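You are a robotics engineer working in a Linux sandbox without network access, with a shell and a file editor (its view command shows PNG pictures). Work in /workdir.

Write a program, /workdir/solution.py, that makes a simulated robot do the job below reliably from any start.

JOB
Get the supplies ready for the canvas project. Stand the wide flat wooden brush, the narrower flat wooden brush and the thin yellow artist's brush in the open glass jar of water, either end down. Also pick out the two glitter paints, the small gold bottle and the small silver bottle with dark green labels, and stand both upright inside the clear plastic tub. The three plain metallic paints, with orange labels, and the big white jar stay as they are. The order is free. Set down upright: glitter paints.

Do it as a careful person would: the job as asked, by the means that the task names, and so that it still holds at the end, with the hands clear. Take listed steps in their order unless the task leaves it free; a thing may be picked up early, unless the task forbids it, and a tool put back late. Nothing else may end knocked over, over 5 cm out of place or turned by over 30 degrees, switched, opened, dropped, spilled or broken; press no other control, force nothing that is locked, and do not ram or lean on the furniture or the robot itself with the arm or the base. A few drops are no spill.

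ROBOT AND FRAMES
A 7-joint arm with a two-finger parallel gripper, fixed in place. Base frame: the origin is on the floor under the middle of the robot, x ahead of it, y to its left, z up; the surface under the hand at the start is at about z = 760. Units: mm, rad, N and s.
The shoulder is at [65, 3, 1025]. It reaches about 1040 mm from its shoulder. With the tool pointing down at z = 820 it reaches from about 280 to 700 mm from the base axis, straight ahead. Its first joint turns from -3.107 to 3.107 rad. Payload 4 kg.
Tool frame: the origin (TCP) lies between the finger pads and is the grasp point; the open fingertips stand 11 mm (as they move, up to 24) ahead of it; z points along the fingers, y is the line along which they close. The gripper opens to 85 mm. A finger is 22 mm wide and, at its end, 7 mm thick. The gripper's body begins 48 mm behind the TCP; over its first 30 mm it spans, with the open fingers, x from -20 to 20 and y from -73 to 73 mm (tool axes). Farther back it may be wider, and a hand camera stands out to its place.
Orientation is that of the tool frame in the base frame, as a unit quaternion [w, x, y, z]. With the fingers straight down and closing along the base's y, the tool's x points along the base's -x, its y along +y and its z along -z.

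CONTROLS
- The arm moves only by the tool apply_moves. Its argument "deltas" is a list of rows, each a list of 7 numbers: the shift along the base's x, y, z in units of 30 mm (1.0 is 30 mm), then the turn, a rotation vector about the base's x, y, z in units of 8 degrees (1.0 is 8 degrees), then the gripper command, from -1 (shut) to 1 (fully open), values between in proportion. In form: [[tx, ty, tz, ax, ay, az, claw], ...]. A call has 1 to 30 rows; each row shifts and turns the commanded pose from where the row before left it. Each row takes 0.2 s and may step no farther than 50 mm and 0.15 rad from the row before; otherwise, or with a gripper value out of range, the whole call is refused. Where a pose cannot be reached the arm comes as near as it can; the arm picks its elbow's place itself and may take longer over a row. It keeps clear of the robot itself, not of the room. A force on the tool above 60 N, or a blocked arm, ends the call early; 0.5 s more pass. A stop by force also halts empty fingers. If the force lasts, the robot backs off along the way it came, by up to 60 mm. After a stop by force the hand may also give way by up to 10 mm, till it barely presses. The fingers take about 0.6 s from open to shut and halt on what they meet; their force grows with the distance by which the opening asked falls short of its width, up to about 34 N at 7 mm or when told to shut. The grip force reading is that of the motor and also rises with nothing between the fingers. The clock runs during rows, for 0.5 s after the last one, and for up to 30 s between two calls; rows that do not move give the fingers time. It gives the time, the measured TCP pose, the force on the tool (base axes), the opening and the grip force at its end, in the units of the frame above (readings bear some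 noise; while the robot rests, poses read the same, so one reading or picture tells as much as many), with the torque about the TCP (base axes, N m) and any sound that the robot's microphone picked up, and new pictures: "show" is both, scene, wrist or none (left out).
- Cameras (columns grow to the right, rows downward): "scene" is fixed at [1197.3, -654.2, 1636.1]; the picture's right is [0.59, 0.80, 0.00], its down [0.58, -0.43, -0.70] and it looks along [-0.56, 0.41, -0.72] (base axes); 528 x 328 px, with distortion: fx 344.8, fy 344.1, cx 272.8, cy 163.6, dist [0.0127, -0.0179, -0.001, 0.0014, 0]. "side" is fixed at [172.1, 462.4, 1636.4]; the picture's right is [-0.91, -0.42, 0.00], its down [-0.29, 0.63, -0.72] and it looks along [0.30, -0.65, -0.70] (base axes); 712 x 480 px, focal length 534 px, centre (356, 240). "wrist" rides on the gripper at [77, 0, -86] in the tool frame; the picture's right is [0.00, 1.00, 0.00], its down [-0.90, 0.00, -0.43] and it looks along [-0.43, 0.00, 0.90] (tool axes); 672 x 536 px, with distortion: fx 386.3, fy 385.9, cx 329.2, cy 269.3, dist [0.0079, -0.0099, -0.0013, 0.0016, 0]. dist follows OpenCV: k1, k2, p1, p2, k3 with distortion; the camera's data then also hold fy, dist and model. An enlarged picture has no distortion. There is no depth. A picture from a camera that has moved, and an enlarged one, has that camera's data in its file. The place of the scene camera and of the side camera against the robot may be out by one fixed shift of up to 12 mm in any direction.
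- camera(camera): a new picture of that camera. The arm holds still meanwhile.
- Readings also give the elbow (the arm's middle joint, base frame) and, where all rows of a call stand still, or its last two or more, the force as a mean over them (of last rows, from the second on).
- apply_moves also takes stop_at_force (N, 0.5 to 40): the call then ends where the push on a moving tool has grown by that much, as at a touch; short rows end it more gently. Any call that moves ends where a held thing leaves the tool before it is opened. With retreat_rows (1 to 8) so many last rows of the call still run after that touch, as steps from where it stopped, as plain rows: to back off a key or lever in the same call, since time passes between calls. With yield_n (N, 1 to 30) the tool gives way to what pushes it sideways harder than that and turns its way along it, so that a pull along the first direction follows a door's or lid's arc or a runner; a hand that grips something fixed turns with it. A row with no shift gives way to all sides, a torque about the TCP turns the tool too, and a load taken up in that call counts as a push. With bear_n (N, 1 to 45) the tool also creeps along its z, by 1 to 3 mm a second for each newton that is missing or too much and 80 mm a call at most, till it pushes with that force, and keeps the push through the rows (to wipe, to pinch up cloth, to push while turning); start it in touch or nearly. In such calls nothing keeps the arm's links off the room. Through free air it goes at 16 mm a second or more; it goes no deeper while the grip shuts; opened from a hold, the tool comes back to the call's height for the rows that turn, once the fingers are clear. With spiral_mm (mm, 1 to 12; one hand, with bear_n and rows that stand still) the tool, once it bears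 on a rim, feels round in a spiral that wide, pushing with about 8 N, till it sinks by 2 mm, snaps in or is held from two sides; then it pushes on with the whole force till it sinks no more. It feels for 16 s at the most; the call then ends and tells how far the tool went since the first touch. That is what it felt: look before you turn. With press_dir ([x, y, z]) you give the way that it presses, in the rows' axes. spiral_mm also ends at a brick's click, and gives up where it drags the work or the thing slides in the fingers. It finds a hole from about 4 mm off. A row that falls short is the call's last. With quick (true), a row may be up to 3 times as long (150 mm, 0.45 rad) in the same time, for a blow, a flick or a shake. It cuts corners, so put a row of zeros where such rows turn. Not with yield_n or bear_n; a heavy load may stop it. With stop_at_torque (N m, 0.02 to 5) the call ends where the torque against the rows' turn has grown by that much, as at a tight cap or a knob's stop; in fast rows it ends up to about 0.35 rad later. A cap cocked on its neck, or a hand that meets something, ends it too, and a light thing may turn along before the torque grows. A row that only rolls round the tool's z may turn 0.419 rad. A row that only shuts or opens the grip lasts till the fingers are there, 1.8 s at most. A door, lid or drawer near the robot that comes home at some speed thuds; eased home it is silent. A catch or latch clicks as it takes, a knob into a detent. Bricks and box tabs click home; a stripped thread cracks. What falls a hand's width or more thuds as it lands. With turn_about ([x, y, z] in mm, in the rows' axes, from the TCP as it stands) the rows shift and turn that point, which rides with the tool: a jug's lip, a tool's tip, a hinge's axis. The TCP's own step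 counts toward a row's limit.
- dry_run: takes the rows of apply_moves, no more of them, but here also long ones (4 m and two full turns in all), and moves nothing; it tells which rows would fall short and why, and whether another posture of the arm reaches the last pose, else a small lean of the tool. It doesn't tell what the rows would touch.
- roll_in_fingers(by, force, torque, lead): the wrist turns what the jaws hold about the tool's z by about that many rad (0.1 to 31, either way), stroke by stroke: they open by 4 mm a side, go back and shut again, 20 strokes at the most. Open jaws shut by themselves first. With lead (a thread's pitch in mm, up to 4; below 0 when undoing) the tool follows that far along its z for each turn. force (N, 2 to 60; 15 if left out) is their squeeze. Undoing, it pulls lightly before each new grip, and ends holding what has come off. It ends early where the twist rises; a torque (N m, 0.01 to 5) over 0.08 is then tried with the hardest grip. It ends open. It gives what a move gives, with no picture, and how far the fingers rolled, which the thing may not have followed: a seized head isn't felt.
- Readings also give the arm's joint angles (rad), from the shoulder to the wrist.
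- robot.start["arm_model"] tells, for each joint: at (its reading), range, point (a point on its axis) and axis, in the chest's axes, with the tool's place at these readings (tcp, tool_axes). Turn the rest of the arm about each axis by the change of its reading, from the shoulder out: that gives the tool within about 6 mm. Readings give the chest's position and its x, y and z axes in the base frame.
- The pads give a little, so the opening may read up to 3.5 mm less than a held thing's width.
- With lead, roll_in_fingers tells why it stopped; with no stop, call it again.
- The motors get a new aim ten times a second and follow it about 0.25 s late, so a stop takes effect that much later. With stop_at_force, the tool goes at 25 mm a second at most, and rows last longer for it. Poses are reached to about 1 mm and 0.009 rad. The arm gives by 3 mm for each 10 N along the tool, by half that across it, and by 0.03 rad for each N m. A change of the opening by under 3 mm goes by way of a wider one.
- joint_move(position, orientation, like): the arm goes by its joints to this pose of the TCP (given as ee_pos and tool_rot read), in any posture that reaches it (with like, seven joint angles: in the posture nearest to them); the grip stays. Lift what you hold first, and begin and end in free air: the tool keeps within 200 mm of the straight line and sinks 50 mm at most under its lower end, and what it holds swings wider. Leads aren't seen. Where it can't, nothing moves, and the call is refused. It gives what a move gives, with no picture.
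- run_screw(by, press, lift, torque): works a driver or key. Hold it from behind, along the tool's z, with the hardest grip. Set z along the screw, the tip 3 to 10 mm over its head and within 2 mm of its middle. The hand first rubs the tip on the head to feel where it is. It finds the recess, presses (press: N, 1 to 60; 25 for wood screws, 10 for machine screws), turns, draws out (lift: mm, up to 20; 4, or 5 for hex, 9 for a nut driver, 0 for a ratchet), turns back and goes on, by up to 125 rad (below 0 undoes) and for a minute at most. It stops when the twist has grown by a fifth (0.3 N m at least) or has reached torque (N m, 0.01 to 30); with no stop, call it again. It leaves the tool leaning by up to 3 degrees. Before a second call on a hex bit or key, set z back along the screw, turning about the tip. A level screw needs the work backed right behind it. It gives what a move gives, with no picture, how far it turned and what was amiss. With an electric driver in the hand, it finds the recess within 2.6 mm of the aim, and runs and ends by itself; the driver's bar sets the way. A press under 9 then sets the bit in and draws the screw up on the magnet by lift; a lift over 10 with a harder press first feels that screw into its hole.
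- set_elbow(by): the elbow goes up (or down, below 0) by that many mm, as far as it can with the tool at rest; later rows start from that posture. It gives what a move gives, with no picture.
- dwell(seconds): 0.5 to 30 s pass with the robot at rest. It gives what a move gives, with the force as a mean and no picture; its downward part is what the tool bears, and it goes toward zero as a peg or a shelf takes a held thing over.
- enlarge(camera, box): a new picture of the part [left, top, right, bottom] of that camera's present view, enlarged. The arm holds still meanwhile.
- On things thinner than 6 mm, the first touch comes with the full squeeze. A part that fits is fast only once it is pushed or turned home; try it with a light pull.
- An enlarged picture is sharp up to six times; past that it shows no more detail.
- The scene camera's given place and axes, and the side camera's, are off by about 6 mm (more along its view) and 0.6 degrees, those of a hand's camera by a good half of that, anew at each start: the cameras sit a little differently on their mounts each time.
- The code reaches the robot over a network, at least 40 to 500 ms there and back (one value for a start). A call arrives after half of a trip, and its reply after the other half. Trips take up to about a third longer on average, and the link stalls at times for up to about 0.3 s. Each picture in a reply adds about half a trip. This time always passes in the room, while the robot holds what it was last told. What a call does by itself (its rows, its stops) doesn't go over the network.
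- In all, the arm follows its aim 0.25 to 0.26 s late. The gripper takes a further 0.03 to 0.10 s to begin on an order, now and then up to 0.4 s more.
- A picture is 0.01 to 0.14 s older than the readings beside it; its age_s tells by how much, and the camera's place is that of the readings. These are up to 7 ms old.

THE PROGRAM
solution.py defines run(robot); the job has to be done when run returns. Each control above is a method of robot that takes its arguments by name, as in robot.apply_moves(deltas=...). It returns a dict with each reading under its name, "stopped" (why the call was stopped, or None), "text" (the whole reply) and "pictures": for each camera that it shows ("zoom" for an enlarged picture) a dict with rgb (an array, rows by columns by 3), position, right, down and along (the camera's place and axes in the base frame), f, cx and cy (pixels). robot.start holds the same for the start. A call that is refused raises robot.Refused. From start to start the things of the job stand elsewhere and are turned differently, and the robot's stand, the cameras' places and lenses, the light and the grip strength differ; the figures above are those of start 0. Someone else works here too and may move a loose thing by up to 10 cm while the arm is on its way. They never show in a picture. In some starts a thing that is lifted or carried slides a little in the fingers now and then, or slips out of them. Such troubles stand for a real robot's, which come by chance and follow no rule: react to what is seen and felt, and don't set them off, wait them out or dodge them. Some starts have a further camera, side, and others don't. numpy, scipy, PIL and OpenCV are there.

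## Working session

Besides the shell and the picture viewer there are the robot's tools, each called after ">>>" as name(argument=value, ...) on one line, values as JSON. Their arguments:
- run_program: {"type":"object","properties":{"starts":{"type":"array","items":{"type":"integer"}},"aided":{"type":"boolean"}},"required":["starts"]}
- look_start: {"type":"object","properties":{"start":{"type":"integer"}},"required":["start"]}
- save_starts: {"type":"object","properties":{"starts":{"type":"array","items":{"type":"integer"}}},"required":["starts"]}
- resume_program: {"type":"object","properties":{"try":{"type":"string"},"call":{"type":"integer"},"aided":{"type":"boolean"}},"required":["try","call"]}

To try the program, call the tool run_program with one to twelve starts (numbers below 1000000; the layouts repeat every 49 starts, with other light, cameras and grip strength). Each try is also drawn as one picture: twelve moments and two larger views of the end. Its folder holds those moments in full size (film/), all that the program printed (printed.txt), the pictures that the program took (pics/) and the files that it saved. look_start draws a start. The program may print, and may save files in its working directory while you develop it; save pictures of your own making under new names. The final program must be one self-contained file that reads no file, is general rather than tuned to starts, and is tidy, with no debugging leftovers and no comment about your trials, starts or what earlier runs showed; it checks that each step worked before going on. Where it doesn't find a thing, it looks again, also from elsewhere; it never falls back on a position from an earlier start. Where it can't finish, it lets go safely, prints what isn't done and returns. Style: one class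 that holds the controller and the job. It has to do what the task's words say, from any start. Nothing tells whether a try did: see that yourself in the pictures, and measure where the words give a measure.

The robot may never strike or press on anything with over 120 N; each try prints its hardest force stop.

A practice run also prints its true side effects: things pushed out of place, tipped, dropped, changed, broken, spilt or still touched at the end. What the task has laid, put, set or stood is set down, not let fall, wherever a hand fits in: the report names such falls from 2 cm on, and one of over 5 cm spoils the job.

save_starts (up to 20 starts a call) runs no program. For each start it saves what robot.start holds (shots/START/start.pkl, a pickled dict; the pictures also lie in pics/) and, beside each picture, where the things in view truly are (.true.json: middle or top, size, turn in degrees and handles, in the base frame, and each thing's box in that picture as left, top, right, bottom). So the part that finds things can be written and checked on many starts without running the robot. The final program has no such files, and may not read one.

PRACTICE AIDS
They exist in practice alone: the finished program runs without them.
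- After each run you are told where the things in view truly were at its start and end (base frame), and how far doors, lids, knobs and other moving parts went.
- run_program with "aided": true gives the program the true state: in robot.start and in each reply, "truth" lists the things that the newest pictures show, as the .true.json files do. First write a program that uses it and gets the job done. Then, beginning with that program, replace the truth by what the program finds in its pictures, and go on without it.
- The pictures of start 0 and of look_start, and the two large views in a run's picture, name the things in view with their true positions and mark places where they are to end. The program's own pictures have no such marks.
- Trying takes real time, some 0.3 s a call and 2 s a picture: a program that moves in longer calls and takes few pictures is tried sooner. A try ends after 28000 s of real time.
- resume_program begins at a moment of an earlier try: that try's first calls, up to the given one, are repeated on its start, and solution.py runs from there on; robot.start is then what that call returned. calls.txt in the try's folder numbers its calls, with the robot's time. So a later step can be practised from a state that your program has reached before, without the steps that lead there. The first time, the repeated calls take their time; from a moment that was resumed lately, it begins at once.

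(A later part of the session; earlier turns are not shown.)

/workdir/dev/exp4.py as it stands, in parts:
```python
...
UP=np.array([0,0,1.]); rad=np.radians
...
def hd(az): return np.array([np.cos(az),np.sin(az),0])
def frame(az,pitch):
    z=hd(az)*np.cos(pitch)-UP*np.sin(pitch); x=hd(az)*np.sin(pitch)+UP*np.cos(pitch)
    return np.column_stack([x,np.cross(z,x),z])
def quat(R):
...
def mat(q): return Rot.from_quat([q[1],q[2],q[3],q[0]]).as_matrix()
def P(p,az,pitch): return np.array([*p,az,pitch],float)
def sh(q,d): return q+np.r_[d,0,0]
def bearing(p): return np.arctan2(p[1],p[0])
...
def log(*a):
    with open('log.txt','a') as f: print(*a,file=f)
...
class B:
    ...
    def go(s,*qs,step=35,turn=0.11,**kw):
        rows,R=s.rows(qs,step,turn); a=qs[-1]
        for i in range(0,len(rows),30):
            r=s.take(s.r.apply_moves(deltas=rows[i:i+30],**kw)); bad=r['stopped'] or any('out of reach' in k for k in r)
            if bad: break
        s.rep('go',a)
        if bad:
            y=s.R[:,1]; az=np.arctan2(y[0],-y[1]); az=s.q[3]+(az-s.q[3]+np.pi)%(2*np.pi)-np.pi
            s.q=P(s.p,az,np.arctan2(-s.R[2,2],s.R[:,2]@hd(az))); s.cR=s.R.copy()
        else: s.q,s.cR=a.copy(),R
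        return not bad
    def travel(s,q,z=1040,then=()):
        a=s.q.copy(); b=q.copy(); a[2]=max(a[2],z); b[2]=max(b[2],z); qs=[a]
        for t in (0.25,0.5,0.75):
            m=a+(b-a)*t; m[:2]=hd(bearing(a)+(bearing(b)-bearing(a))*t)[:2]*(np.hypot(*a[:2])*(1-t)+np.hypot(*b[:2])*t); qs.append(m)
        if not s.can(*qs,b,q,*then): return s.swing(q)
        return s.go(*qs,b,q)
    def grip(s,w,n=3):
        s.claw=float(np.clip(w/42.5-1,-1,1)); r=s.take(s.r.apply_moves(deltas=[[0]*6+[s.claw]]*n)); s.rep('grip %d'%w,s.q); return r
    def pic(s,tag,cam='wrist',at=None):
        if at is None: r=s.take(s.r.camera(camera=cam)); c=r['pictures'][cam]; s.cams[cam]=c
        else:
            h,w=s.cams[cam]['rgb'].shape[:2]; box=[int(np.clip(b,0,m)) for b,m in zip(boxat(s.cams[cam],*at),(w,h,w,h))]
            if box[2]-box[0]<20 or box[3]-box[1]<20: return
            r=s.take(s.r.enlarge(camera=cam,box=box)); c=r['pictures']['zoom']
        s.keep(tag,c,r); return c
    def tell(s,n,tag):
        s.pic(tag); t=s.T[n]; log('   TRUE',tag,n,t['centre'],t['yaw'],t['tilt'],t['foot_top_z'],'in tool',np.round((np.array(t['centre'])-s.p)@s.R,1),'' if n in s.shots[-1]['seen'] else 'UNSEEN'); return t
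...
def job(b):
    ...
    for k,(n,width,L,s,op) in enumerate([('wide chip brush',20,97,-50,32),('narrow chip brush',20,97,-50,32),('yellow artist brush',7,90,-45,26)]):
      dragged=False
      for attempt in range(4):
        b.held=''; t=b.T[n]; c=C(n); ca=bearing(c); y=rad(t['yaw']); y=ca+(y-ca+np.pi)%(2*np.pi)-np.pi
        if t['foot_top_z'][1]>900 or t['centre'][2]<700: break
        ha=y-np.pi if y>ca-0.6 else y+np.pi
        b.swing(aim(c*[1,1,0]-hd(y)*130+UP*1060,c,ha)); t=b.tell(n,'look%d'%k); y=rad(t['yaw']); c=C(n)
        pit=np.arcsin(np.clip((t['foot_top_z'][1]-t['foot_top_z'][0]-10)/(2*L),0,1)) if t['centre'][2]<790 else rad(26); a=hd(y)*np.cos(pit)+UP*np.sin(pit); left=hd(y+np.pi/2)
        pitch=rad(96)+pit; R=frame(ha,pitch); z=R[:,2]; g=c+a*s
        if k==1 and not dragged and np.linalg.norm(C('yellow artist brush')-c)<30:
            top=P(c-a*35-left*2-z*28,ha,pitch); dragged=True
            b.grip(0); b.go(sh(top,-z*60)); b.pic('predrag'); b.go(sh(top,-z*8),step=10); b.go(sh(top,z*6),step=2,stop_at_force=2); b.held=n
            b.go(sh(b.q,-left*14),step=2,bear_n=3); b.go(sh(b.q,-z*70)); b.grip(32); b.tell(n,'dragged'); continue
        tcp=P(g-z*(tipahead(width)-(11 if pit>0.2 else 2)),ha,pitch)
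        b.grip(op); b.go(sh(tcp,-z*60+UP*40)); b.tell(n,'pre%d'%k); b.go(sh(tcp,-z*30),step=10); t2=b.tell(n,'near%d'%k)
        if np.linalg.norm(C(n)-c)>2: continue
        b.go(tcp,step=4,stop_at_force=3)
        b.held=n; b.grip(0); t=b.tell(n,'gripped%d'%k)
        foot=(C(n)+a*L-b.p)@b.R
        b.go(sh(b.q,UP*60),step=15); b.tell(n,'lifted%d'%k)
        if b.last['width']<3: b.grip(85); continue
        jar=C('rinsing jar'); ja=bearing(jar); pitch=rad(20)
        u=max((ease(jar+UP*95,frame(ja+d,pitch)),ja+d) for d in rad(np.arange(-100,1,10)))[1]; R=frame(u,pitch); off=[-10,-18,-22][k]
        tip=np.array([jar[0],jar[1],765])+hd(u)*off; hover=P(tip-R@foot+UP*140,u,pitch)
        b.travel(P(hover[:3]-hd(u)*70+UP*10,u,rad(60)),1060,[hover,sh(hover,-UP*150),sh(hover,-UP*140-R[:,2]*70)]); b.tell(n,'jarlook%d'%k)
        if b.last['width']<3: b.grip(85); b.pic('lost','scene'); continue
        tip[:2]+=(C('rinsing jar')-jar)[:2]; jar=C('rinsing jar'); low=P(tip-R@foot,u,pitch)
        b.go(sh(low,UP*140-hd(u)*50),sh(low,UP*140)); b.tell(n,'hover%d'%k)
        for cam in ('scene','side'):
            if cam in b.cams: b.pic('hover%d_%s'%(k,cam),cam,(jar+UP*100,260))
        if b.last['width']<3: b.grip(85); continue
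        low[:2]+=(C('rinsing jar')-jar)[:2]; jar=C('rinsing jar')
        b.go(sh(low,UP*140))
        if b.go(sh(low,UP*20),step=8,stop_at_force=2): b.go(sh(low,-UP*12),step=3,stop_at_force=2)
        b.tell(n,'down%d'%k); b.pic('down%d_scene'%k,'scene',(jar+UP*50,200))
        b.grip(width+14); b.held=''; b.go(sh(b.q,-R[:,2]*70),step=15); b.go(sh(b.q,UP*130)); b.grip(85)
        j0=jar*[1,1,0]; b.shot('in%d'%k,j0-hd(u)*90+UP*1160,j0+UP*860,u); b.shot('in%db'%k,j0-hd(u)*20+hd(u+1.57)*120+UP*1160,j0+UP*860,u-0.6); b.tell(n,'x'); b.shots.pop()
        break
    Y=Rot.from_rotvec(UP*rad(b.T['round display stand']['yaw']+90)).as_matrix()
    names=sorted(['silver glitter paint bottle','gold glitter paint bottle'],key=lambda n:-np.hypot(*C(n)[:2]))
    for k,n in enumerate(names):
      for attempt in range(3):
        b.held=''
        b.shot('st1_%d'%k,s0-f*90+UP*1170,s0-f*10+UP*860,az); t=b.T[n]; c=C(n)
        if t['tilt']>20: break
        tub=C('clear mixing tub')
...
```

View /workdir/dev/a.png

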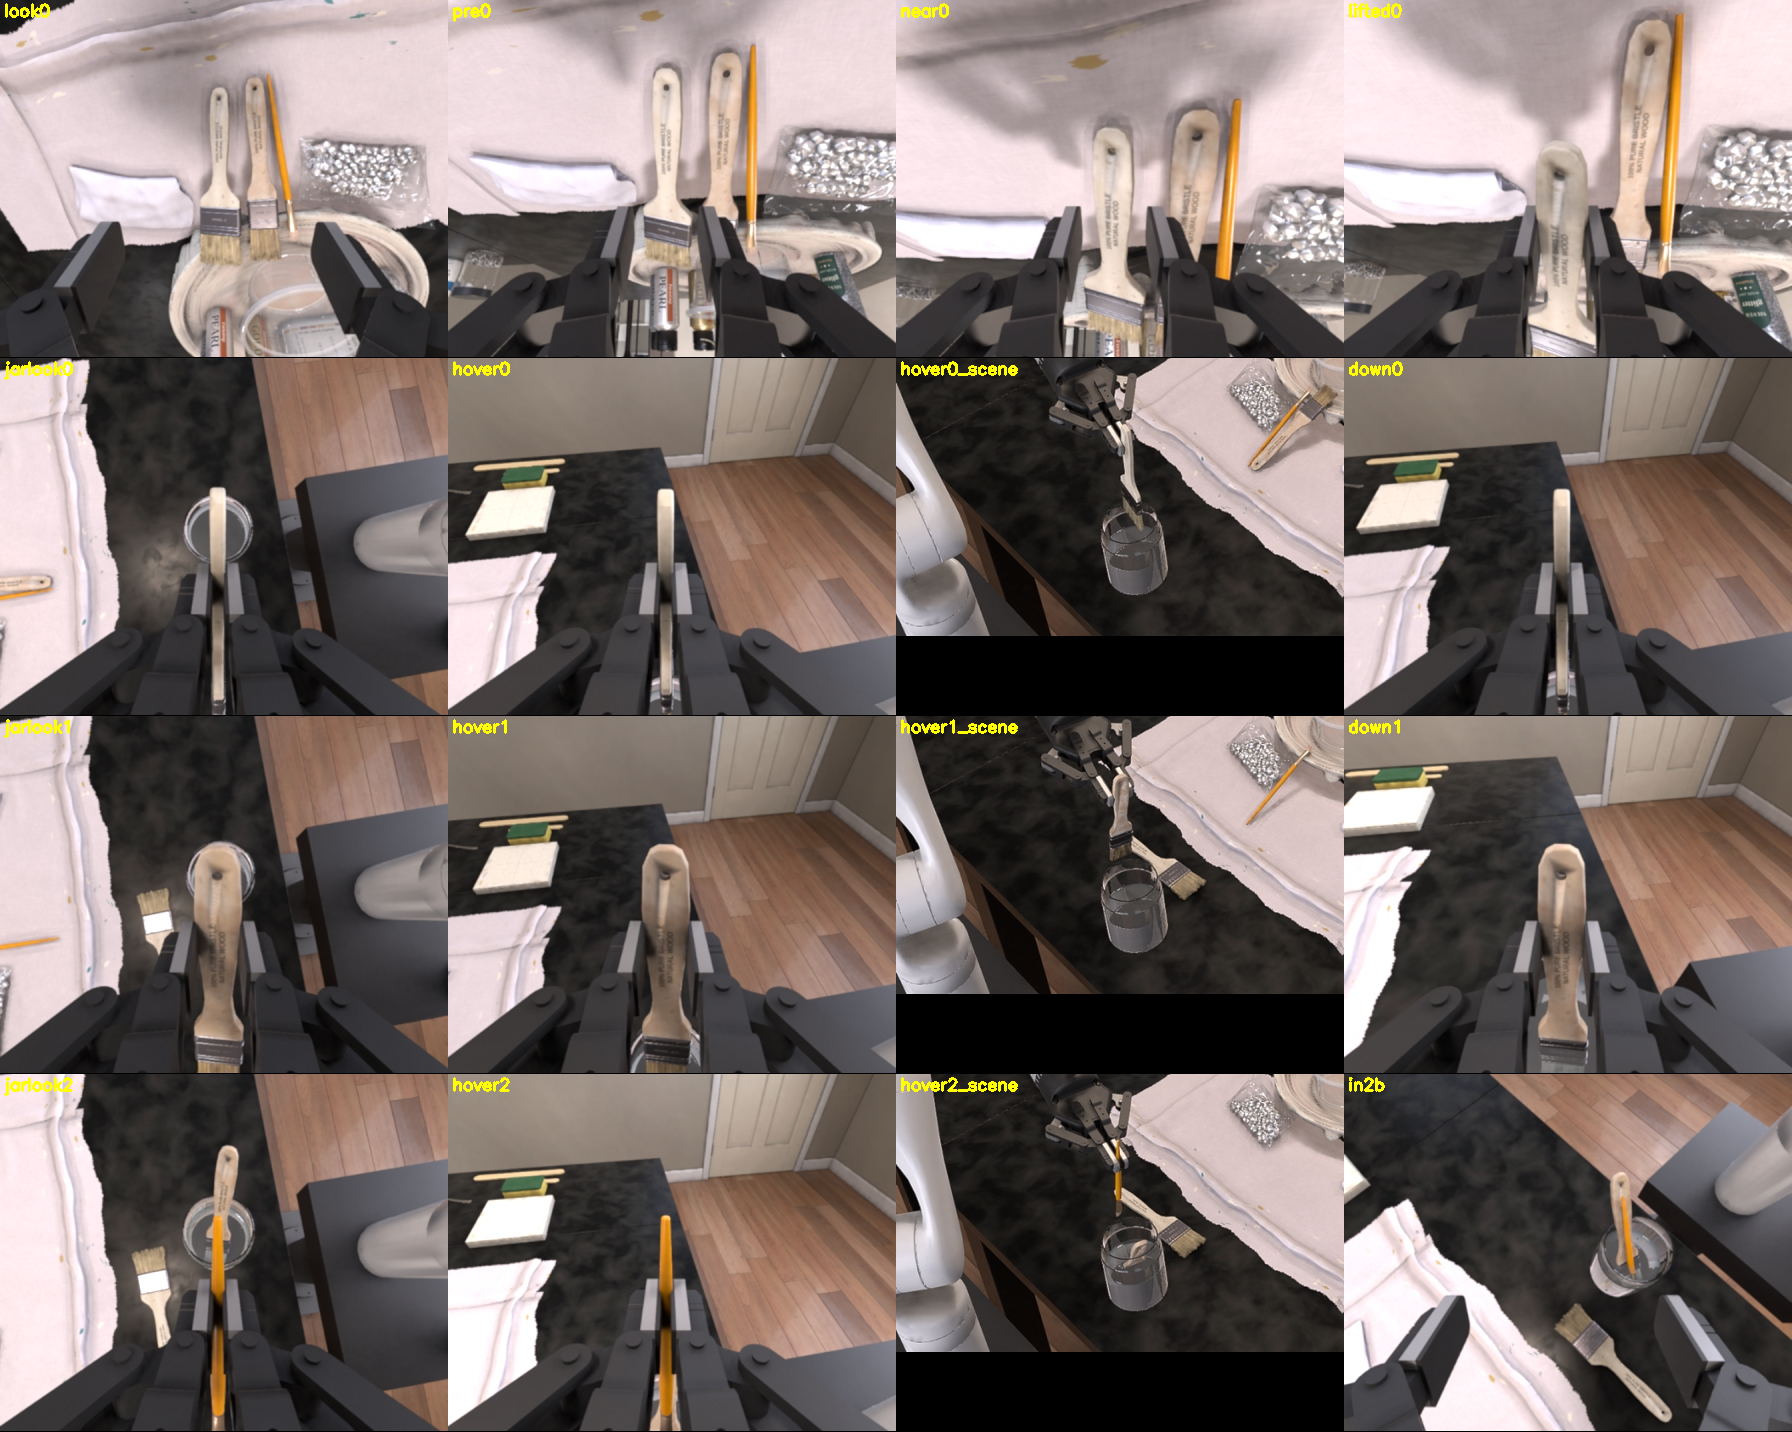

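```bash
cd /workdir; python3 - <<'E'
s=open('dev/exp4.py').read()
s=s.replace('''def frame(az,pitch):''','''def frame(az,pitch,bank=0.0):''').replace("return np.column_stack([x,np.cross(z,x),z])","return np.column_stack([x,np.cross(z,x),z])@Rot.from_rotvec([bank,0,0]).as_matrix()")
s=s.replace("def P(p,az,pitch): return np.array([*p,az,pitch],float)","def P(p,az,pitch,bank=0.0): return np.array([*p,az,pitch,bank],float)").replace("np.r_[d,0,0]","np.r_[d,0,0,0]")
s=s.replace('''y=s.R[:,1]; az=np.arctan2(y[0],-y[1]); az=s.q[3]+(az-s.q[3]+np.pi)%(2*np.pi)-np.pi
            s.q=P(s.p,az,np.arctan2(-s.R[2,2],s.R[:,2]@hd(az))); s.cR=s.R.copy()''','''from scipy.optimize import least_squares
            s.q=P(s.p,*least_squares(lambda e:(frame(*e)-s.R).ravel(),s.q[3:]).x); s.cR=s.R.copy()''')
s=s.replace("pitch=rad(96)+pit; R=frame(ha,pitch);","pitch=rad(96)+pit; bank=-np.arccos(min(1,np.cos(rad(t['tilt']))/np.cos(pit)))*(k==0); R=frame(ha,pitch,bank);")
s=s.replace("(11 if pit>0.2 else 2)),ha,pitch)","(11 if pit>0.2 else 2)),ha,pitch,bank)")
s=s.replace("b.travel(P(hover[:3]-hd(u)*70+UP*10,u,rad(60)),1060,","b.travel(P(hover[:3]-hd(u)*70+UP*10+hd(u+1.57)*85,u,rad(60)),1060,")
s=s.replace("b.tell(n,'down%d'%k); b.pic(","b.tell(n,'down%d'%k)\n        if b.p[2]>low[2]+60:\n            log('RIM'); b.go(sh(low,UP*160)); b.travel(P(f*600+l*150+UP*900,az-np.pi,rad(96)),1060); b.go(sh(b.q,-UP*160),step=8,stop_at_force=2); b.grip(50); b.go(sh(b.q,UP*100)); b.grip(85); b.tell(n,'laid'); continue\n        b.pic(")
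open('dev/exp4.py','w').write(s)
E
cp dev/exp4.py solution.py; python3 -c "
import solution as s, numpy as np
print(s.frame(np.radians(-190),np.radians(122),-0.24).round(2))"
```

```text
[[-0.84  0.04  0.55]
 [ 0.15  0.98  0.14]
 [-0.53  0.2  -0.82]]
```

>>> run_program(starts=[1029,1030,1034,1035,1040,1041,1042,1045,1051,1055,1057], aided=true)

```text
start 1029: the program ran to its end; ended at 310 s after 231 calls; force stops 0; side effects: none; picture: runs/012_start1029/film.png
truly, at the start (base frame, mm): wide chip brush middle [686.0, -132.0, 803.0], turned -10.0 degrees; rinsing jar middle [318.0, -446.0, 817.0], turned -110.0 degrees; round display stand middle [904.0, -66.0, 794.0], turned -90.0 degrees; narrow chip brush middle [682.0, -88.0, 806.0], turned -6.0 degrees; yellow artist brush middle [675.0, -64.0, 802.0], turned 0.0 degrees; gold glitter paint bottle middle [865.0, 43.0, 867.0], turned -93.0 degrees; clear mixing tub middle [843.0, -67.0, 854.0], turned -90.0 degrees; silver glitter paint bottle middle [889.0, 12.0, 867.0], turned -76.0 degrees
truly, at the end (base frame, mm): wide chip brush middle [309.0, -464.0, 852.0], turned 67.0 degrees; rinsing jar middle [318.0, -446.0, 817.0], turned -110.0 degrees; round display stand middle [904.0, -66.0, 794.0], turned -90.0 degrees; narrow chip brush middle [313.0, -457.0, 851.0], turned 67.0 degrees; yellow artist brush middle [320.0, -443.0, 847.0], turned 66.0 degrees; gold glitter paint bottle middle [822.0, -65.0, 871.0], turned -100.0 degrees; clear mixing tub middle [843.0, -67.0, 854.0], turned -90.0 degrees; silver glitter paint bottle middle [863.0, -70.0, 871.0], turned -34.0 degrees; gold glitter paint flip lid middle [822.0, -65.0, 923.0], turned to -0.0 degrees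 (shut 0.0, open 150.0); black bottle cap middle [822.0, -65.0, 912.0], turned -100.0 degrees; silver glitter paint flip lid middle [863.0, -70.0, 923.0], turned to -0.0 degrees (shut 0.0, open 150.0); black bottle cap middle [863.0, -70.0, 912.0], turned -34.0 degrees; brown jar lid middle [961.0, -40.0, 945.0], turned -89.0 degrees; base paint jar middle [961.0, -40.0, 885.0], turned -89.0 degrees; gold paint flip lid middle [911.0, -122.0, 919.0], turned to -0.0 degrees (shut 0.0, open 150.0); zip bag middle [723.0, 32.0, 789.0]
truly, parts that move: pearl paint flip lid turns from 0 (shut) to 150 (open) degrees: -0 at the start, -0 to -0 on the way, -0 at the end; gold paint flip lid turns from 0 (shut) to 150 (open) degrees: -0 at the start, -0 to -0 on the way, -0 at the end; silver paint flip lid turns from 0 (shut) to 150 (open) degrees: -0 at the start, -0 to -0 on the way, -0 at the end; silver glitter paint flip lid turns from 0 (shut) to 150 (open) degrees: -0 at the start, -0 to 0.4 on the way, -0 at the end; gold glitter paint flip lid turns from 0 (shut) to 150 (open) degrees: -0 at the start, -0 to -0 on the way, -0 at the end

start 1030: the program crashed; ended at 22 s after 15 calls; force stops 0; side effects: none; picture: runs/012_start1030/film.png
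truly, at the start (base frame, mm): wide chip brush middle [686.0, -182.0, 803.0], turned -10.0 degrees; rinsing jar middle [361.0, -558.0, 817.0], turned -79.0 degrees; round display stand middle [904.0, -116.0, 794.0], turned -90.0 degrees; narrow chip brush middle [682.0, -138.0, 806.0], turned -6.0 degrees; yellow artist brush middle [675.0, -114.0, 802.0], turned 0.0 degrees; gold glitter paint bottle middle [865.0, -7.0, 867.0], turned -93.0 degrees; clear mixing tub middle [843.0, -117.0, 854.0], turned -90.0 degrees; silver glitter paint bottle middle [889.0, -38.0, 867.0], turned -76.0 degrees
truly, at the end (base frame, mm): wide chip brush middle [686.0, -182.0, 803.0], turned -10.0 degrees; rinsing jar middle [361.0, -558.0, 817.0], turned -79.0 degrees; round display stand middle [904.0, -116.0, 794.0], turned -90.0 degrees; narrow chip brush middle [682.0, -138.0, 806.0], turned -6.0 degrees; yellow artist brush middle [675.0, -114.0, 802.0], turned 0.0 degrees; gold glitter paint bottle middle [865.0, -7.0, 867.0], turned -93.0 degrees; clear mixing tub middle [843.0, -117.0, 854.0], turned -90.0 degrees; silver glitter paint bottle middle [889.0, -38.0, 867.0], turned -76.0 degrees; small white canvas middle [600.0, -625.0, 768.0], turned -90.0 degrees; sponge middle [600.0, -750.0, 776.0]
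Traceback (most recent call last):
  File "solution.py", line 115, in run
    try: job(b)
         ~~~^^^
  File "solution.py", line 124, in job
    b.shot('jar0',j0+hd(ja)*60+UP*1150,j0+UP*800,ja); b.shot('jar1',j0+hd(ja)*60+hd(ja+1.57)*130+UP*1150,j0+UP*800,ja-1.5)
                                                      ~~~~~~^^^^^^^^^^^^^^^^^^^^^^^^^^^^^^^^^^^^^^^^^^^^^^^^^^^^^^^^^^^^^^
  File "solution.py", line 111, in shot
    (s.swing if tag in ('jar0','st2','br1','st1_0','st1_1','end1') else s.travel)(aim(eye,target,az)); s.pic(tag)
    ~~~~~~~~~~~~~~~~~~~~~~~~~~~~~~~~~~~~~~~~~~~~~~~~~~~~~~~~~~~~~~~~~~~~~~~~~~~~~^^^^^^^^^^^^^^^^^^^^
  File "solution.py", line 97, in travel
    if not s.can(*qs,b,q,*then): return s.swing(q)
                                        ~~~~~~~^^^
  File "solution.py", line 81, in swing
    a=s.q.copy(); b=q.copy(); a[2]=max(a[2],1080); b[2]=max(b[2],1080); s.go(a); s.jm(b); s.go(q)
                                                                                 ~~~~^^^
  File "solution.py", line 63, in jm
    r=s.take(s.r.joint_move(position=list(map(float,q[:3])),orientation=list(map(float,quat(frame(*q[3:])))),like=list(map(float,like)))); s.q=q.copy(); s.cR=frame(*q[3:]); s.rep('jm',q)
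             ~~~~~~~~~~~~~~^^^^^^^^^^^^^^^^^^^^^^^^^^^^^^^^^^^^^^^^^^^^^^^^^^^^^^^^^^^^^^^^^^^^^^^^^^^^^^^^^^^^^^^^^^^^^^^^^^^^^^^^^^^^^
Refused: it found no way there; nothing moved

start 1034: the program ran to its end; ended at 335 s after 215 calls; force stops 0; side effects: none; picture: runs/012_start1034/film.png
truly, at the start (base frame, mm): wide chip brush middle [686.0, -132.0, 803.0], turned -10.0 degrees; rinsing jar middle [396.0, -360.0, 817.0], turned -106.0 degrees; round display stand middle [904.0, -66.0, 794.0], turned -90.0 degrees; narrow chip brush middle [682.0, -88.0, 806.0], turned -6.0 degrees; yellow artist brush middle [675.0, -64.0, 802.0], turned 0.0 degrees; gold glitter paint bottle middle [865.0, 43.0, 867.0], turned -93.0 degrees; clear mixing tub middle [843.0, -67.0, 854.0], turned -90.0 degrees; silver glitter paint bottle middle [889.0, 12.0, 867.0], turned -76.0 degrees
truly, at the end (base frame, mm): wide chip brush middle [390.0, -379.0, 852.0], turned 73.0 degrees; rinsing jar middle [396.0, -360.0, 817.0], turned -106.0 degrees; round display stand middle [904.0, -66.0, 794.0], turned -90.0 degrees; narrow chip brush middle [392.0, -371.0, 852.0], turned 73.0 degrees; yellow artist brush middle [400.0, -357.0, 847.0], turned 79.0 degrees; gold glitter paint bottle middle [822.0, -65.0, 871.0], turned -100.0 degrees; clear mixing tub middle [843.0, -67.0, 854.0], turned -90.0 degrees; silver glitter paint bottle middle [866.0, -71.0, 871.0], turned -32.0 degrees; gold glitter paint flip lid middle [822.0, -65.0, 923.0], turned to -0.0 degrees (shut 0.0, open 150.0); black bottle cap middle [822.0, -65.0, 912.0], turned -100.0 degrees; silver glitter paint flip lid middle [865.0, -71.0, 923.0], turned to -0.0 degrees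 (shut 0.0, open 150.0); black bottle cap middle [866.0, -71.0, 912.0], turned -32.0 degrees; brown jar lid middle [961.0, -40.0, 945.0], turned -89.0 degrees; base paint jar middle [961.0, -40.0, 885.0], turned -89.0 degrees; gold paint flip lid middle [911.0, -122.0, 919.0], turned to -0.0 degrees (shut 0.0, open 150.0); zip bag middle [723.0, 32.0, 789.0]
truly, parts that move: pearl paint flip lid turns from 0 (shut) to 150 (open) degrees: -0 at the start, -0 to -0 on the way, -0 at the end; silver paint flip lid turns from 0 (shut) to 150 (open) degrees: -0 at the start, -0 to -0 on the way, -0 at the end; gold paint flip lid turns from 0 (shut) to 150 (open) degrees: -0 at the start, -0 to -0 on the way, -0 at the end; silver glitter paint flip lid turns from 0 (shut) to 150 (open) degrees: -0 at the start, -0 to -0 on the way, -0 at the end; gold glitter paint flip lid turns from 0 (shut) to 150 (open) degrees: -0 at the start, -0 to -0 on the way, -0 at the end

start 1035: the program ran to its end; ended at 305 s after 215 calls; force stops 0; side effects: none; picture: runs/012_start1035/film.png
truly, at the start (base frame, mm): wide chip brush middle [686.0, -232.0, 803.0], turned -10.0 degrees; rinsing jar middle [308.0, -458.0, 817.0], turned 146.0 degrees; round display stand middle [904.0, -166.0, 794.0], turned -90.0 degrees; narrow chip brush middle [682.0, -188.0, 806.0], turned -6.0 degrees; yellow artist brush middle [675.0, -164.0, 802.0], turned 0.0 degrees; gold glitter paint bottle middle [865.0, -57.0, 867.0], turned -93.0 degrees; clear mixing tub middle [843.0, -167.0, 854.0], turned -90.0 degrees; silver glitter paint bottle middle [889.0, -88.0, 867.0], turned -76.0 degrees; drop cloth middle [643.0, -191.0, 763.0]; zip bag middle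 [723.0, -68.0, 789.0]
truly, at the end (base frame, mm): wide chip brush middle [299.0, -476.0, 852.0], turned 62.0 degrees; rinsing jar middle [308.0, -458.0, 817.0], turned 146.0 degrees; round display stand middle [904.0, -166.0, 794.0], turned -90.0 degrees; narrow chip brush middle [303.0, -468.0, 852.0], turned 63.0 degrees; yellow artist brush middle [310.0, -454.0, 848.0], turned 65.0 degrees; gold glitter paint bottle middle [822.0, -163.0, 871.0], turned -100.0 degrees; clear mixing tub middle [843.0, -167.0, 854.0], turned -90.0 degrees; silver glitter paint bottle middle [864.0, -172.0, 871.0], turned -31.0 degrees; gold glitter paint flip lid middle [822.0, -163.0, 923.0], turned to -0.0 degrees (shut 0.0, open 150.0); black bottle cap middle [822.0, -163.0, 912.0], turned -100.0 degrees; silver glitter paint flip lid middle [864.0, -172.0, 923.0], turned to -0.0 degrees (shut 0.0, open 150.0); black bottle cap middle [864.0, -172.0, 912.0], turned -31.0 degrees; brown jar lid middle [961.0, -140.0, 945.0], turned -89.0 degrees; base paint jar middle [961.0, -140.0, 885.0], turned -89.0 degrees; gold paint flip lid middle [911.0, -222.0, 919.0], turned to -0.0 degrees (shut 0.0, open 150.0); black bottle cap middle [911.0, -222.0, 908.0], turned -98.0 degrees
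truly, parts that move: pearl paint flip lid turns from 0 (shut) to 150 (open) degrees: -0 at the start, -0 to -0 on the way, -0 at the end; gold paint flip lid turns from 0 (shut) to 150 (open) degrees: -0 at the start, -0 to -0 on the way, -0 at the end; silver paint flip lid turns from 0 (shut) to 150 (open) degrees: -0 at the start, -0 to -0 on the way, -0 at the end; silver glitter paint flip lid turns from 0 (shut) to 150 (open) degrees: -0 at the start, -0 to -0 on the way, -0 at the end; gold glitter paint flip lid turns from 0 (shut) to 150 (open) degrees: -0 at the start, -0 to -0 on the way, -0 at the end

start 1040: the program ran to its end; ended at 350 s after 215 calls; force stops 0; side effects: none; picture: runs/012_start1040/film.png
truly, at the start (base frame, mm): wide chip brush middle [686.0, -82.0, 803.0], turned -10.0 degrees; rinsing jar middle [381.0, -14.0, 817.0], turned -57.0 degrees; round display stand middle [904.0, -16.0, 794.0], turned -90.0 degrees; narrow chip brush middle [682.0, -38.0, 806.0], turned -6.0 degrees; yellow artist brush middle [675.0, -14.0, 802.0], turned 0.0 degrees; gold glitter paint bottle middle [865.0, 93.0, 867.0], turned -93.0 degrees; clear mixing tub middle [843.0, -17.0, 854.0], turned -90.0 degrees; silver glitter paint bottle middle [889.0, 62.0, 867.0], turned -76.0 degrees
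truly, at the end (base frame, mm): wide chip brush middle [383.0, -34.0, 852.0], turned 94.0 degrees; rinsing jar middle [381.0, -14.0, 817.0], turned -57.0 degrees; round display stand middle [904.0, -16.0, 794.0], turned -90.0 degrees; narrow chip brush middle [382.0, -25.0, 852.0], turned 94.0 degrees; yellow artist brush middle [382.0, -10.0, 848.0], turned 96.0 degrees; gold glitter paint bottle middle [824.0, -17.0, 871.0], turned -99.0 degrees; clear mixing tub middle [843.0, -17.0, 854.0], turned -90.0 degrees; silver glitter paint bottle middle [865.0, -18.0, 871.0], turned -33.0 degrees; gold glitter paint flip lid middle [824.0, -17.0, 923.0], turned to 0.0 degrees (shut 0.0, open 150.0); black bottle cap middle [824.0, -17.0, 912.0], turned -99.0 degrees; silver glitter paint flip lid middle [865.0, -18.0, 923.0], turned to -0.0 degrees (shut 0.0, open 150.0); black bottle cap middle [865.0, -18.0, 912.0], turned -33.0 degrees; brown jar lid middle [961.0, 10.0, 945.0], turned -89.0 degrees; zip bag middle [723.0, 82.0, 789.0]; gold paint flip lid middle [911.0, -72.0, 919.0], turned to -0.0 degrees (shut 0.0, open 150.0); base paint jar middle [961.0, 10.0, 885.0], turned -89.0 degrees
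truly, parts that move: gold glitter paint flip lid turns from 0 (shut) to 150 (open) degrees: -0 at the start, -0 to -0 on the way, 0 at the end; pearl paint flip lid turns from 0 (shut) to 150 (open) degrees: -0 at the start, -0 to -0 on the way, -0 at the end; silver paint flip lid turns from 0 (shut) to 150 (open) degrees: -0 at the start, -0 to -0 on the way, -0 at the end; gold paint flip lid turns from 0 (shut) to 150 (open) degrees: -0 at the start, -0 to -0 on the way, -0 at the end; silver glitter paint flip lid turns from 0 (shut) to 150 (open) degrees: -0 at the start, -0 to 0.4 on the way, -0 at the end

start 1041: the program crashed; ended at 23 s after 15 calls; force stops 0; side effects: none; picture: runs/012_start1041/film.png
truly, at the start (base frame, mm): wide chip brush middle [686.0, -132.0, 803.0], turned -10.0 degrees; rinsing jar middle [400.0, -519.0, 817.0], turned 138.0 degrees; round display stand middle [904.0, -66.0, 794.0], turned -90.0 degrees; narrow chip brush middle [682.0, -88.0, 806.0], turned -6.0 degrees; yellow artist brush middle [675.0, -64.0, 802.0], turned 0.0 degrees; gold glitter paint bottle middle [865.0, 43.0, 867.0], turned -93.0 degrees; clear mixing tub middle [843.0, -67.0, 854.0], turned -90.0 degrees; silver glitter paint bottle middle [889.0, 12.0, 867.0], turned -76.0 degrees; drop cloth middle [643.0, -91.0, 763.0]
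truly, at the end (base frame, mm): wide chip brush middle [686.0, -132.0, 803.0], turned -10.0 degrees; rinsing jar middle [400.0, -519.0, 817.0], turned 138.0 degrees; round display stand middle [904.0, -66.0, 794.0], turned -90.0 degrees; narrow chip brush middle [682.0, -88.0, 806.0], turned -6.0 degrees; yellow artist brush middle [675.0, -64.0, 802.0], turned 0.0 degrees; gold glitter paint bottle middle [865.0, 43.0, 867.0], turned -93.0 degrees; clear mixing tub middle [843.0, -67.0, 854.0], turned -90.0 degrees; silver glitter paint bottle middle [889.0, 12.0, 867.0], turned -76.0 degrees; small white canvas middle [600.0, -575.0, 768.0], turned -90.0 degrees; sponge middle [600.0, -700.0, 776.0]; wooden stir stick middle [600.0, -755.0, 761.0], turned -2.0 degrees
Traceback (most recent call last):
  File "solution.py", line 115, in run
    try: job(b)
         ~~~^^^
  File "solution.py", line 124, in job
    b.shot('jar0',j0+hd(ja)*60+UP*1150,j0+UP*800,ja); b.shot('jar1',j0+hd(ja)*60+hd(ja+1.57)*130+UP*1150,j0+UP*800,ja-1.5)
                                                      ~~~~~~^^^^^^^^^^^^^^^^^^^^^^^^^^^^^^^^^^^^^^^^^^^^^^^^^^^^^^^^^^^^^^
  File "solution.py", line 111, in shot
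    (s.swing if tag in ('jar0','st2','br1','st1_0','st1_1','end1') else s.travel)(aim(eye,target,az)); s.pic(tag)
    ~~~~~~~~~~~~~~~~~~~~~~~~~~~~~~~~~~~~~~~~~~~~~~~~~~~~~~~~~~~~~~~~~~~~~~~~~~~~~^^^^^^^^^^^^^^^^^^^^
  File "solution.py", line 97, in travel
    if not s.can(*qs,b,q,*then): return s.swing(q)
                                        ~~~~~~~^^^
  File "solution.py", line 81, in swing
    a=s.q.copy(); b=q.copy(); a[2]=max(a[2],1080); b[2]=max(b[2],1080); s.go(a); s.jm(b); s.go(q)
                                                                                 ~~~~^^^
  File "solution.py", line 63, in jm
    r=s.take(s.r.joint_move(position=list(map(float,q[:3])),orientation=list(map(float,quat(frame(*q[3:])))),like=list(map(float,like)))); s.q=q.copy(); s.cR=frame(*q[3:]); s.rep('jm',q)
             ~~~~~~~~~~~~~~^^^^^^^^^^^^^^^^^^^^^^^^^^^^^^^^^^^^^^^^^^^^^^^^^^^^^^^^^^^^^^^^^^^^^^^^^^^^^^^^^^^^^^^^^^^^^^^^^^^^^^^^^^^^^
Refused: it found no way there; nothing moved

start 1042: the program ran to its end; ended at 305 s after 215 calls; force stops 0; side effects: none; picture: runs/012_start1042/film.png
truly, at the start (base frame, mm): wide chip brush middle [686.0, -182.0, 803.0], turned -10.0 degrees; rinsing jar middle [300.0, -535.0, 817.0], turned -73.0 degrees; round display stand middle [904.0, -116.0, 794.0], turned -90.0 degrees; narrow chip brush middle [682.0, -138.0, 806.0], turned -6.0 degrees; yellow artist brush middle [675.0, -114.0, 802.0], turned 0.0 degrees; gold glitter paint bottle middle [865.0, -7.0, 867.0], turned -93.0 degrees; clear mixing tub middle [843.0, -117.0, 854.0], turned -90.0 degrees; silver glitter paint bottle middle [889.0, -38.0, 867.0], turned -76.0 degrees
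truly, at the end (base frame, mm): wide chip brush middle [291.0, -553.0, 852.0], turned 64.0 degrees; rinsing jar middle [300.0, -535.0, 817.0], turned -73.0 degrees; round display stand middle [904.0, -116.0, 794.0], turned -90.0 degrees; narrow chip brush middle [294.0, -544.0, 852.0], turned 63.0 degrees; yellow artist brush middle [303.0, -532.0, 848.0], turned 67.0 degrees; gold glitter paint bottle middle [822.0, -114.0, 871.0], turned -100.0 degrees; clear mixing tub middle [843.0, -117.0, 854.0], turned -90.0 degrees; silver glitter paint bottle middle [863.0, -121.0, 871.0], turned -31.0 degrees; gold glitter paint flip lid middle [822.0, -114.0, 923.0], turned to -0.0 degrees (shut 0.0, open 150.0); black bottle cap middle [822.0, -114.0, 912.0], turned -100.0 degrees; silver glitter paint flip lid middle [863.0, -121.0, 923.0], turned to -0.0 degrees (shut 0.0, open 150.0); black bottle cap middle [863.0, -121.0, 912.0], turned -31.0 degrees; brown jar lid middle [961.0, -90.0, 945.0], turned -89.0 degrees; base paint jar middle [961.0, -90.0, 885.0], turned -89.0 degrees; gold paint flip lid middle [911.0, -172.0, 919.0], turned to -0.0 degrees (shut 0.0, open 150.0); zip bag middle [723.0, -18.0, 789.0]
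truly, parts that move: pearl paint flip lid turns from 0 (shut) to 150 (open) degrees: -0 at the start, -0 to -0 on the way, -0 at the end; gold paint flip lid turns from 0 (shut) to 150 (open) degrees: -0 at the start, -0 to -0 on the way, -0 at the end; silver paint flip lid turns from 0 (shut) to 150 (open) degrees: -0 at the start, -0 to -0 on the way, -0 at the end; silver glitter paint flip lid turns from 0 (shut) to 150 (open) degrees: -0 at the start, -0 to -0 on the way, -0 at the end; gold glitter paint flip lid turns from 0 (shut) to 150 (open) degrees: -0 at the start, -0 to -0 on the way, -0 at the end

start 1045: the program ran to its end; ended at 326 s after 231 calls; force stops 0; side effects: none; picture: runs/012_start1045/film.png
truly, at the start (base frame, mm): wide chip brush middle [686.0, 68.0, 803.0], turned -10.0 degrees; rinsing jar middle [306.0, -192.0, 817.0], turned 145.0 degrees; round display stand middle [904.0, 134.0, 794.0], turned -90.0 degrees; narrow chip brush middle [682.0, 112.0, 806.0], turned -6.0 degrees; yellow artist brush middle [675.0, 136.0, 802.0], turned 0.0 degrees; gold glitter paint bottle middle [828.0, 239.0, 867.0], turned -10.0 degrees; clear mixing tub middle [843.0, 133.0, 854.0], turned -90.0 degrees; silver glitter paint bottle middle [889.0, 212.0, 867.0], turned -76.0 degrees; small white canvas middle [600.0, -375.0, 768.0], turned -90.0 degrees
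truly, at the end (base frame, mm): wide chip brush middle [293.0, -208.0, 852.0], turned 51.0 degrees; rinsing jar middle [306.0, -192.0, 817.0], turned 145.0 degrees; round display stand middle [904.0, 134.0, 794.0], turned -90.0 degrees; narrow chip brush middle [300.0, -201.0, 851.0], turned 53.0 degrees; yellow artist brush middle [310.0, -190.0, 847.0], turned 58.0 degrees; gold glitter paint bottle middle [823.0, 130.0, 871.0], turned -17.0 degrees; clear mixing tub middle [843.0, 133.0, 854.0], turned -90.0 degrees; silver glitter paint bottle middle [864.0, 137.0, 871.0], turned -53.0 degrees; gold glitter paint flip lid middle [823.0, 130.0, 923.0], turned to -0.0 degrees (shut 0.0, open 150.0); black bottle cap middle [823.0, 130.0, 912.0], turned -17.0 degrees; silver glitter paint flip lid middle [864.0, 137.0, 923.0], turned to -0.0 degrees (shut 0.0, open 150.0); black bottle cap middle [864.0, 137.0, 912.0], turned -53.0 degrees; brown jar lid middle [961.0, 160.0, 945.0], turned -89.0 degrees; zip bag middle [723.0, 232.0, 789.0]; gold paint flip lid middle [911.0, 78.0, 919.0], turned to -0.0 degrees (shut 0.0, open 150.0); black bottle cap middle [911.0, 78.0, 908.0], turned -98.0 degrees
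truly, parts that move: pearl paint flip lid turns from 0 (shut) to 150 (open) degrees: -0 at the start, -0 to -0 on the way, -0 at the end; silver paint flip lid turns from 0 (shut) to 150 (open) degrees: -0 at the start, -0 to -0 on the way, -0 at the end; gold paint flip lid turns from 0 (shut) to 150 (open) degrees: -0 at the start, -0 to -0 on the way, -0 at the end; gold glitter paint flip lid turns from 0 (shut) to 150 (open) degrees: -0 at the start, -0 to -0 on the way, -0 at the end; silver glitter paint flip lid turns from 0 (shut) to 150 (open) degrees: -0 at the start, -0 to -0 on the way, -0 at the end

start 1051: the program ran to its end; ended at 337 s after 239 calls; force stops 0; side effects: silver glitter tipped; silver glitter was dropped, not set down; picture: runs/012_start1051/film.png
truly, at the start (base frame, mm): wide chip brush middle [686.0, -132.0, 803.0], turned -10.0 degrees; rinsing jar middle [340.0, -128.0, 817.0], turned 95.0 degrees; round display stand middle [904.0, -66.0, 794.0], turned -90.0 degrees; narrow chip brush middle [682.0, -88.0, 806.0], turned -6.0 degrees; yellow artist brush middle [675.0, -64.0, 802.0], turned 0.0 degrees; gold glitter paint bottle middle [865.0, 43.0, 867.0], turned -93.0 degrees; clear mixing tub middle [843.0, -67.0, 854.0], turned -90.0 degrees; silver glitter paint bottle middle [926.0, 48.0, 867.0], turned 81.0 degrees
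truly, at the end (base frame, mm): wide chip brush middle [334.0, -148.0, 852.0], turned 75.0 degrees; rinsing jar middle [340.0, -128.0, 817.0], turned 95.0 degrees; round display stand middle [904.0, -66.0, 794.0], turned -90.0 degrees; narrow chip brush middle [337.0, -139.0, 851.0], turned 75.0 degrees; yellow artist brush middle [340.0, -124.0, 847.0], turned 77.0 degrees; gold glitter paint bottle middle [822.0, -66.0, 871.0], turned -100.0 degrees; clear mixing tub middle [843.0, -67.0, 854.0], turned -90.0 degrees; silver glitter paint bottle middle [991.0, 40.0, 843.0], turned 101.0 degrees; gold glitter paint flip lid middle [822.0, -66.0, 923.0], turned to -0.0 degrees (shut 0.0, open 150.0); black bottle cap middle [822.0, -66.0, 912.0], turned -100.0 degrees; brown jar lid middle [961.0, -40.0, 945.0], turned -89.0 degrees; base paint jar middle [961.0, -40.0, 885.0], turned -89.0 degrees; zip bag middle [723.0, 32.0, 789.0]; gold paint flip lid middle [911.0, -122.0, 919.0], turned to -0.0 degrees (shut 0.0, open 150.0); black bottle cap middle [911.0, -122.0, 908.0], turned -98.0 degrees; gold paint bottle middle [911.0, -122.0, 867.0], turned -98.0 degrees
truly, parts that move: gold glitter paint flip lid turns from 0 (shut) to 150 (open) degrees: -0 at the start, -0 to -0 on the way, -0 at the end; pearl paint flip lid turns from 0 (shut) to 150 (open) degrees: -0 at the start, -0 to -0 on the way, -0 at the end; gold paint flip lid turns from 0 (shut) to 150 (open) degrees: -0 at the start, -0 to -0 on the way, -0 at the end; silver paint flip lid turns from 0 (shut) to 150 (open) degrees: -0 at the start, -0 to -0 on the way, -0 at the end; silver glitter paint flip lid turns from 0 (shut) to 150 (open) degrees: -0 at the start, -0 to -0 on the way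, -0 at the end

start 1055: the program ran to its end; ended at 358 s after 216 calls; force stops 0; side effects: none; picture: runs/012_start1055/film.png
truly, at the start (base frame, mm): wide chip brush middle [427.0, -543.0, 803.0], turned -55.0 degrees; rinsing jar middle [11.0, -493.0, 817.0], turned 178.0 degrees; round display stand middle [628.0, -650.0, 794.0], turned -135.0 degrees; narrow chip brush middle [455.0, -509.0, 806.0], turned -51.0 degrees; yellow artist brush middle [467.0, -487.0, 802.0], turned -45.0 degrees; gold glitter paint bottle middle [678.0, -546.0, 867.0], turned -138.0 degrees; clear mixing tub middle [585.0, -608.0, 854.0], turned -135.0 degrees; silver glitter paint bottle middle [673.0, -585.0, 867.0], turned -121.0 degrees
truly, at the end (base frame, mm): wide chip brush middle [-7.0, -502.0, 852.0], turned 26.0 degrees; rinsing jar middle [11.0, -493.0, 817.0], turned 178.0 degrees; round display stand middle [628.0, -650.0, 794.0], turned -135.0 degrees; narrow chip brush middle [0.0, -497.0, 851.0], turned 26.0 degrees; yellow artist brush middle [15.0, -493.0, 848.0], turned 31.0 degrees; gold glitter paint bottle middle [570.0, -592.0, 871.0], turned -145.0 degrees; clear mixing tub middle [585.0, -608.0, 854.0], turned -135.0 degrees; silver glitter paint bottle middle [599.0, -625.0, 871.0], turned -77.0 degrees; gold glitter paint flip lid middle [570.0, -591.0, 923.0], turned to -0.0 degrees (shut 0.0, open 150.0); black bottle cap middle [570.0, -592.0, 912.0], turned -145.0 degrees; silver glitter paint flip lid middle [598.0, -625.0, 923.0], turned to -0.0 degrees (shut 0.0, open 150.0); black bottle cap middle [599.0, -625.0, 912.0], turned -77.0 degrees; brown jar lid middle [687.0, -672.0, 945.0], turned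 -134.0 degrees; zip bag middle [570.0, -453.0, 789.0]; gold paint flip lid middle [593.0, -695.0, 919.0], turned to -0.0 degrees (shut 0.0, open 150.0); base paint jar middle [687.0, -672.0, 885.0], turned -134.0 degrees
truly, parts that move: pearl paint flip lid turns from 0 (shut) to 150 (open) degrees: -0 at the start, -0 to -0 on the way, -0 at the end; silver paint flip lid turns from 0 (shut) to 150 (open) degrees: -0 at the start, -0 to -0 on the way, -0 at the end; gold paint flip lid turns from 0 (shut) to 150 (open) degrees: -0 at the start, -0 to -0 on the way, -0 at the end; silver glitter paint flip lid turns from 0 (shut) to 150 (open) degrees: -0 at the start, -0 to -0 on the way, -0 at the end; gold glitter paint flip lid turns from 0 (shut) to 150 (open) degrees: -0 at the start, -0 to -0 on the way, -0 at the end

start 1057: the program ran to its end; ended at 324 s after 216 calls; force stops 0; side effects: none; picture: runs/012_start1057/film.png
truly, at the start (base frame, mm): wide chip brush middle [686.0, -32.0, 803.0], turned -10.0 degrees; rinsing jar middle [262.0, -399.0, 817.0], turned -150.0 degrees; round display stand middle [904.0, 34.0, 794.0], turned -90.0 degrees; narrow chip brush middle [682.0, 12.0, 806.0], turned -6.0 degrees; yellow artist brush middle [675.0, 36.0, 802.0], turned 0.0 degrees; gold glitter paint bottle middle [865.0, 143.0, 867.0], turned -93.0 degrees; clear mixing tub middle [843.0, 33.0, 854.0], turned -90.0 degrees; silver glitter paint bottle middle [889.0, 112.0, 867.0], turned -76.0 degrees
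truly, at the end (base frame, mm): wide chip brush middle [248.0, -414.0, 852.0], turned 47.0 degrees; rinsing jar middle [262.0, -399.0, 817.0], turned -150.0 degrees; round display stand middle [904.0, 34.0, 794.0], turned -90.0 degrees; narrow chip brush middle [255.0, -408.0, 852.0], turned 47.0 degrees; yellow artist brush middle [267.0, -398.0, 848.0], turned 53.0 degrees; gold glitter paint bottle middle [822.0, 32.0, 871.0], turned -100.0 degrees; clear mixing tub middle [843.0, 33.0, 854.0], turned -90.0 degrees; silver glitter paint bottle middle [865.0, 32.0, 871.0], turned -32.0 degrees; gold glitter paint flip lid middle [822.0, 32.0, 923.0], turned to -0.0 degrees (shut 0.0, open 150.0); black bottle cap middle [822.0, 32.0, 912.0], turned -100.0 degrees; silver glitter paint flip lid middle [865.0, 32.0, 923.0], turned to -0.0 degrees (shut 0.0, open 150.0); black bottle cap middle [865.0, 32.0, 912.0], turned -32.0 degrees; brown jar lid middle [961.0, 60.0, 945.0], turned -89.0 degrees; zip bag middle [723.0, 132.0, 789.0]; gold paint flip lid middle [911.0, -22.0, 919.0], turned to -0.0 degrees (shut 0.0, open 150.0); base paint jar middle [961.0, 60.0, 885.0], turned -89.0 degrees
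truly, parts that move: pearl paint flip lid turns from 0 (shut) to 150 (open) degrees: -0 at the start, -0 to -0 on the way, -0 at the end; silver paint flip lid turns from 0 (shut) to 150 (open) degrees: -0 at the start, -0 to -0 on the way, -0 at the end; gold paint flip lid turns from 0 (shut) to 150 (open) degrees: -0 at the start, -0 to -0 on the way, -0 at the end; silver glitter paint flip lid turns from 0 (shut) to 150 (open) degrees: -0 at the start, -0 to -0 on the way, -0 at the end; gold glitter paint flip lid turns from 0 (shut) to 150 (open) degrees: -0 at the start, -0 to 0.1 on the way, -0 at the end
```

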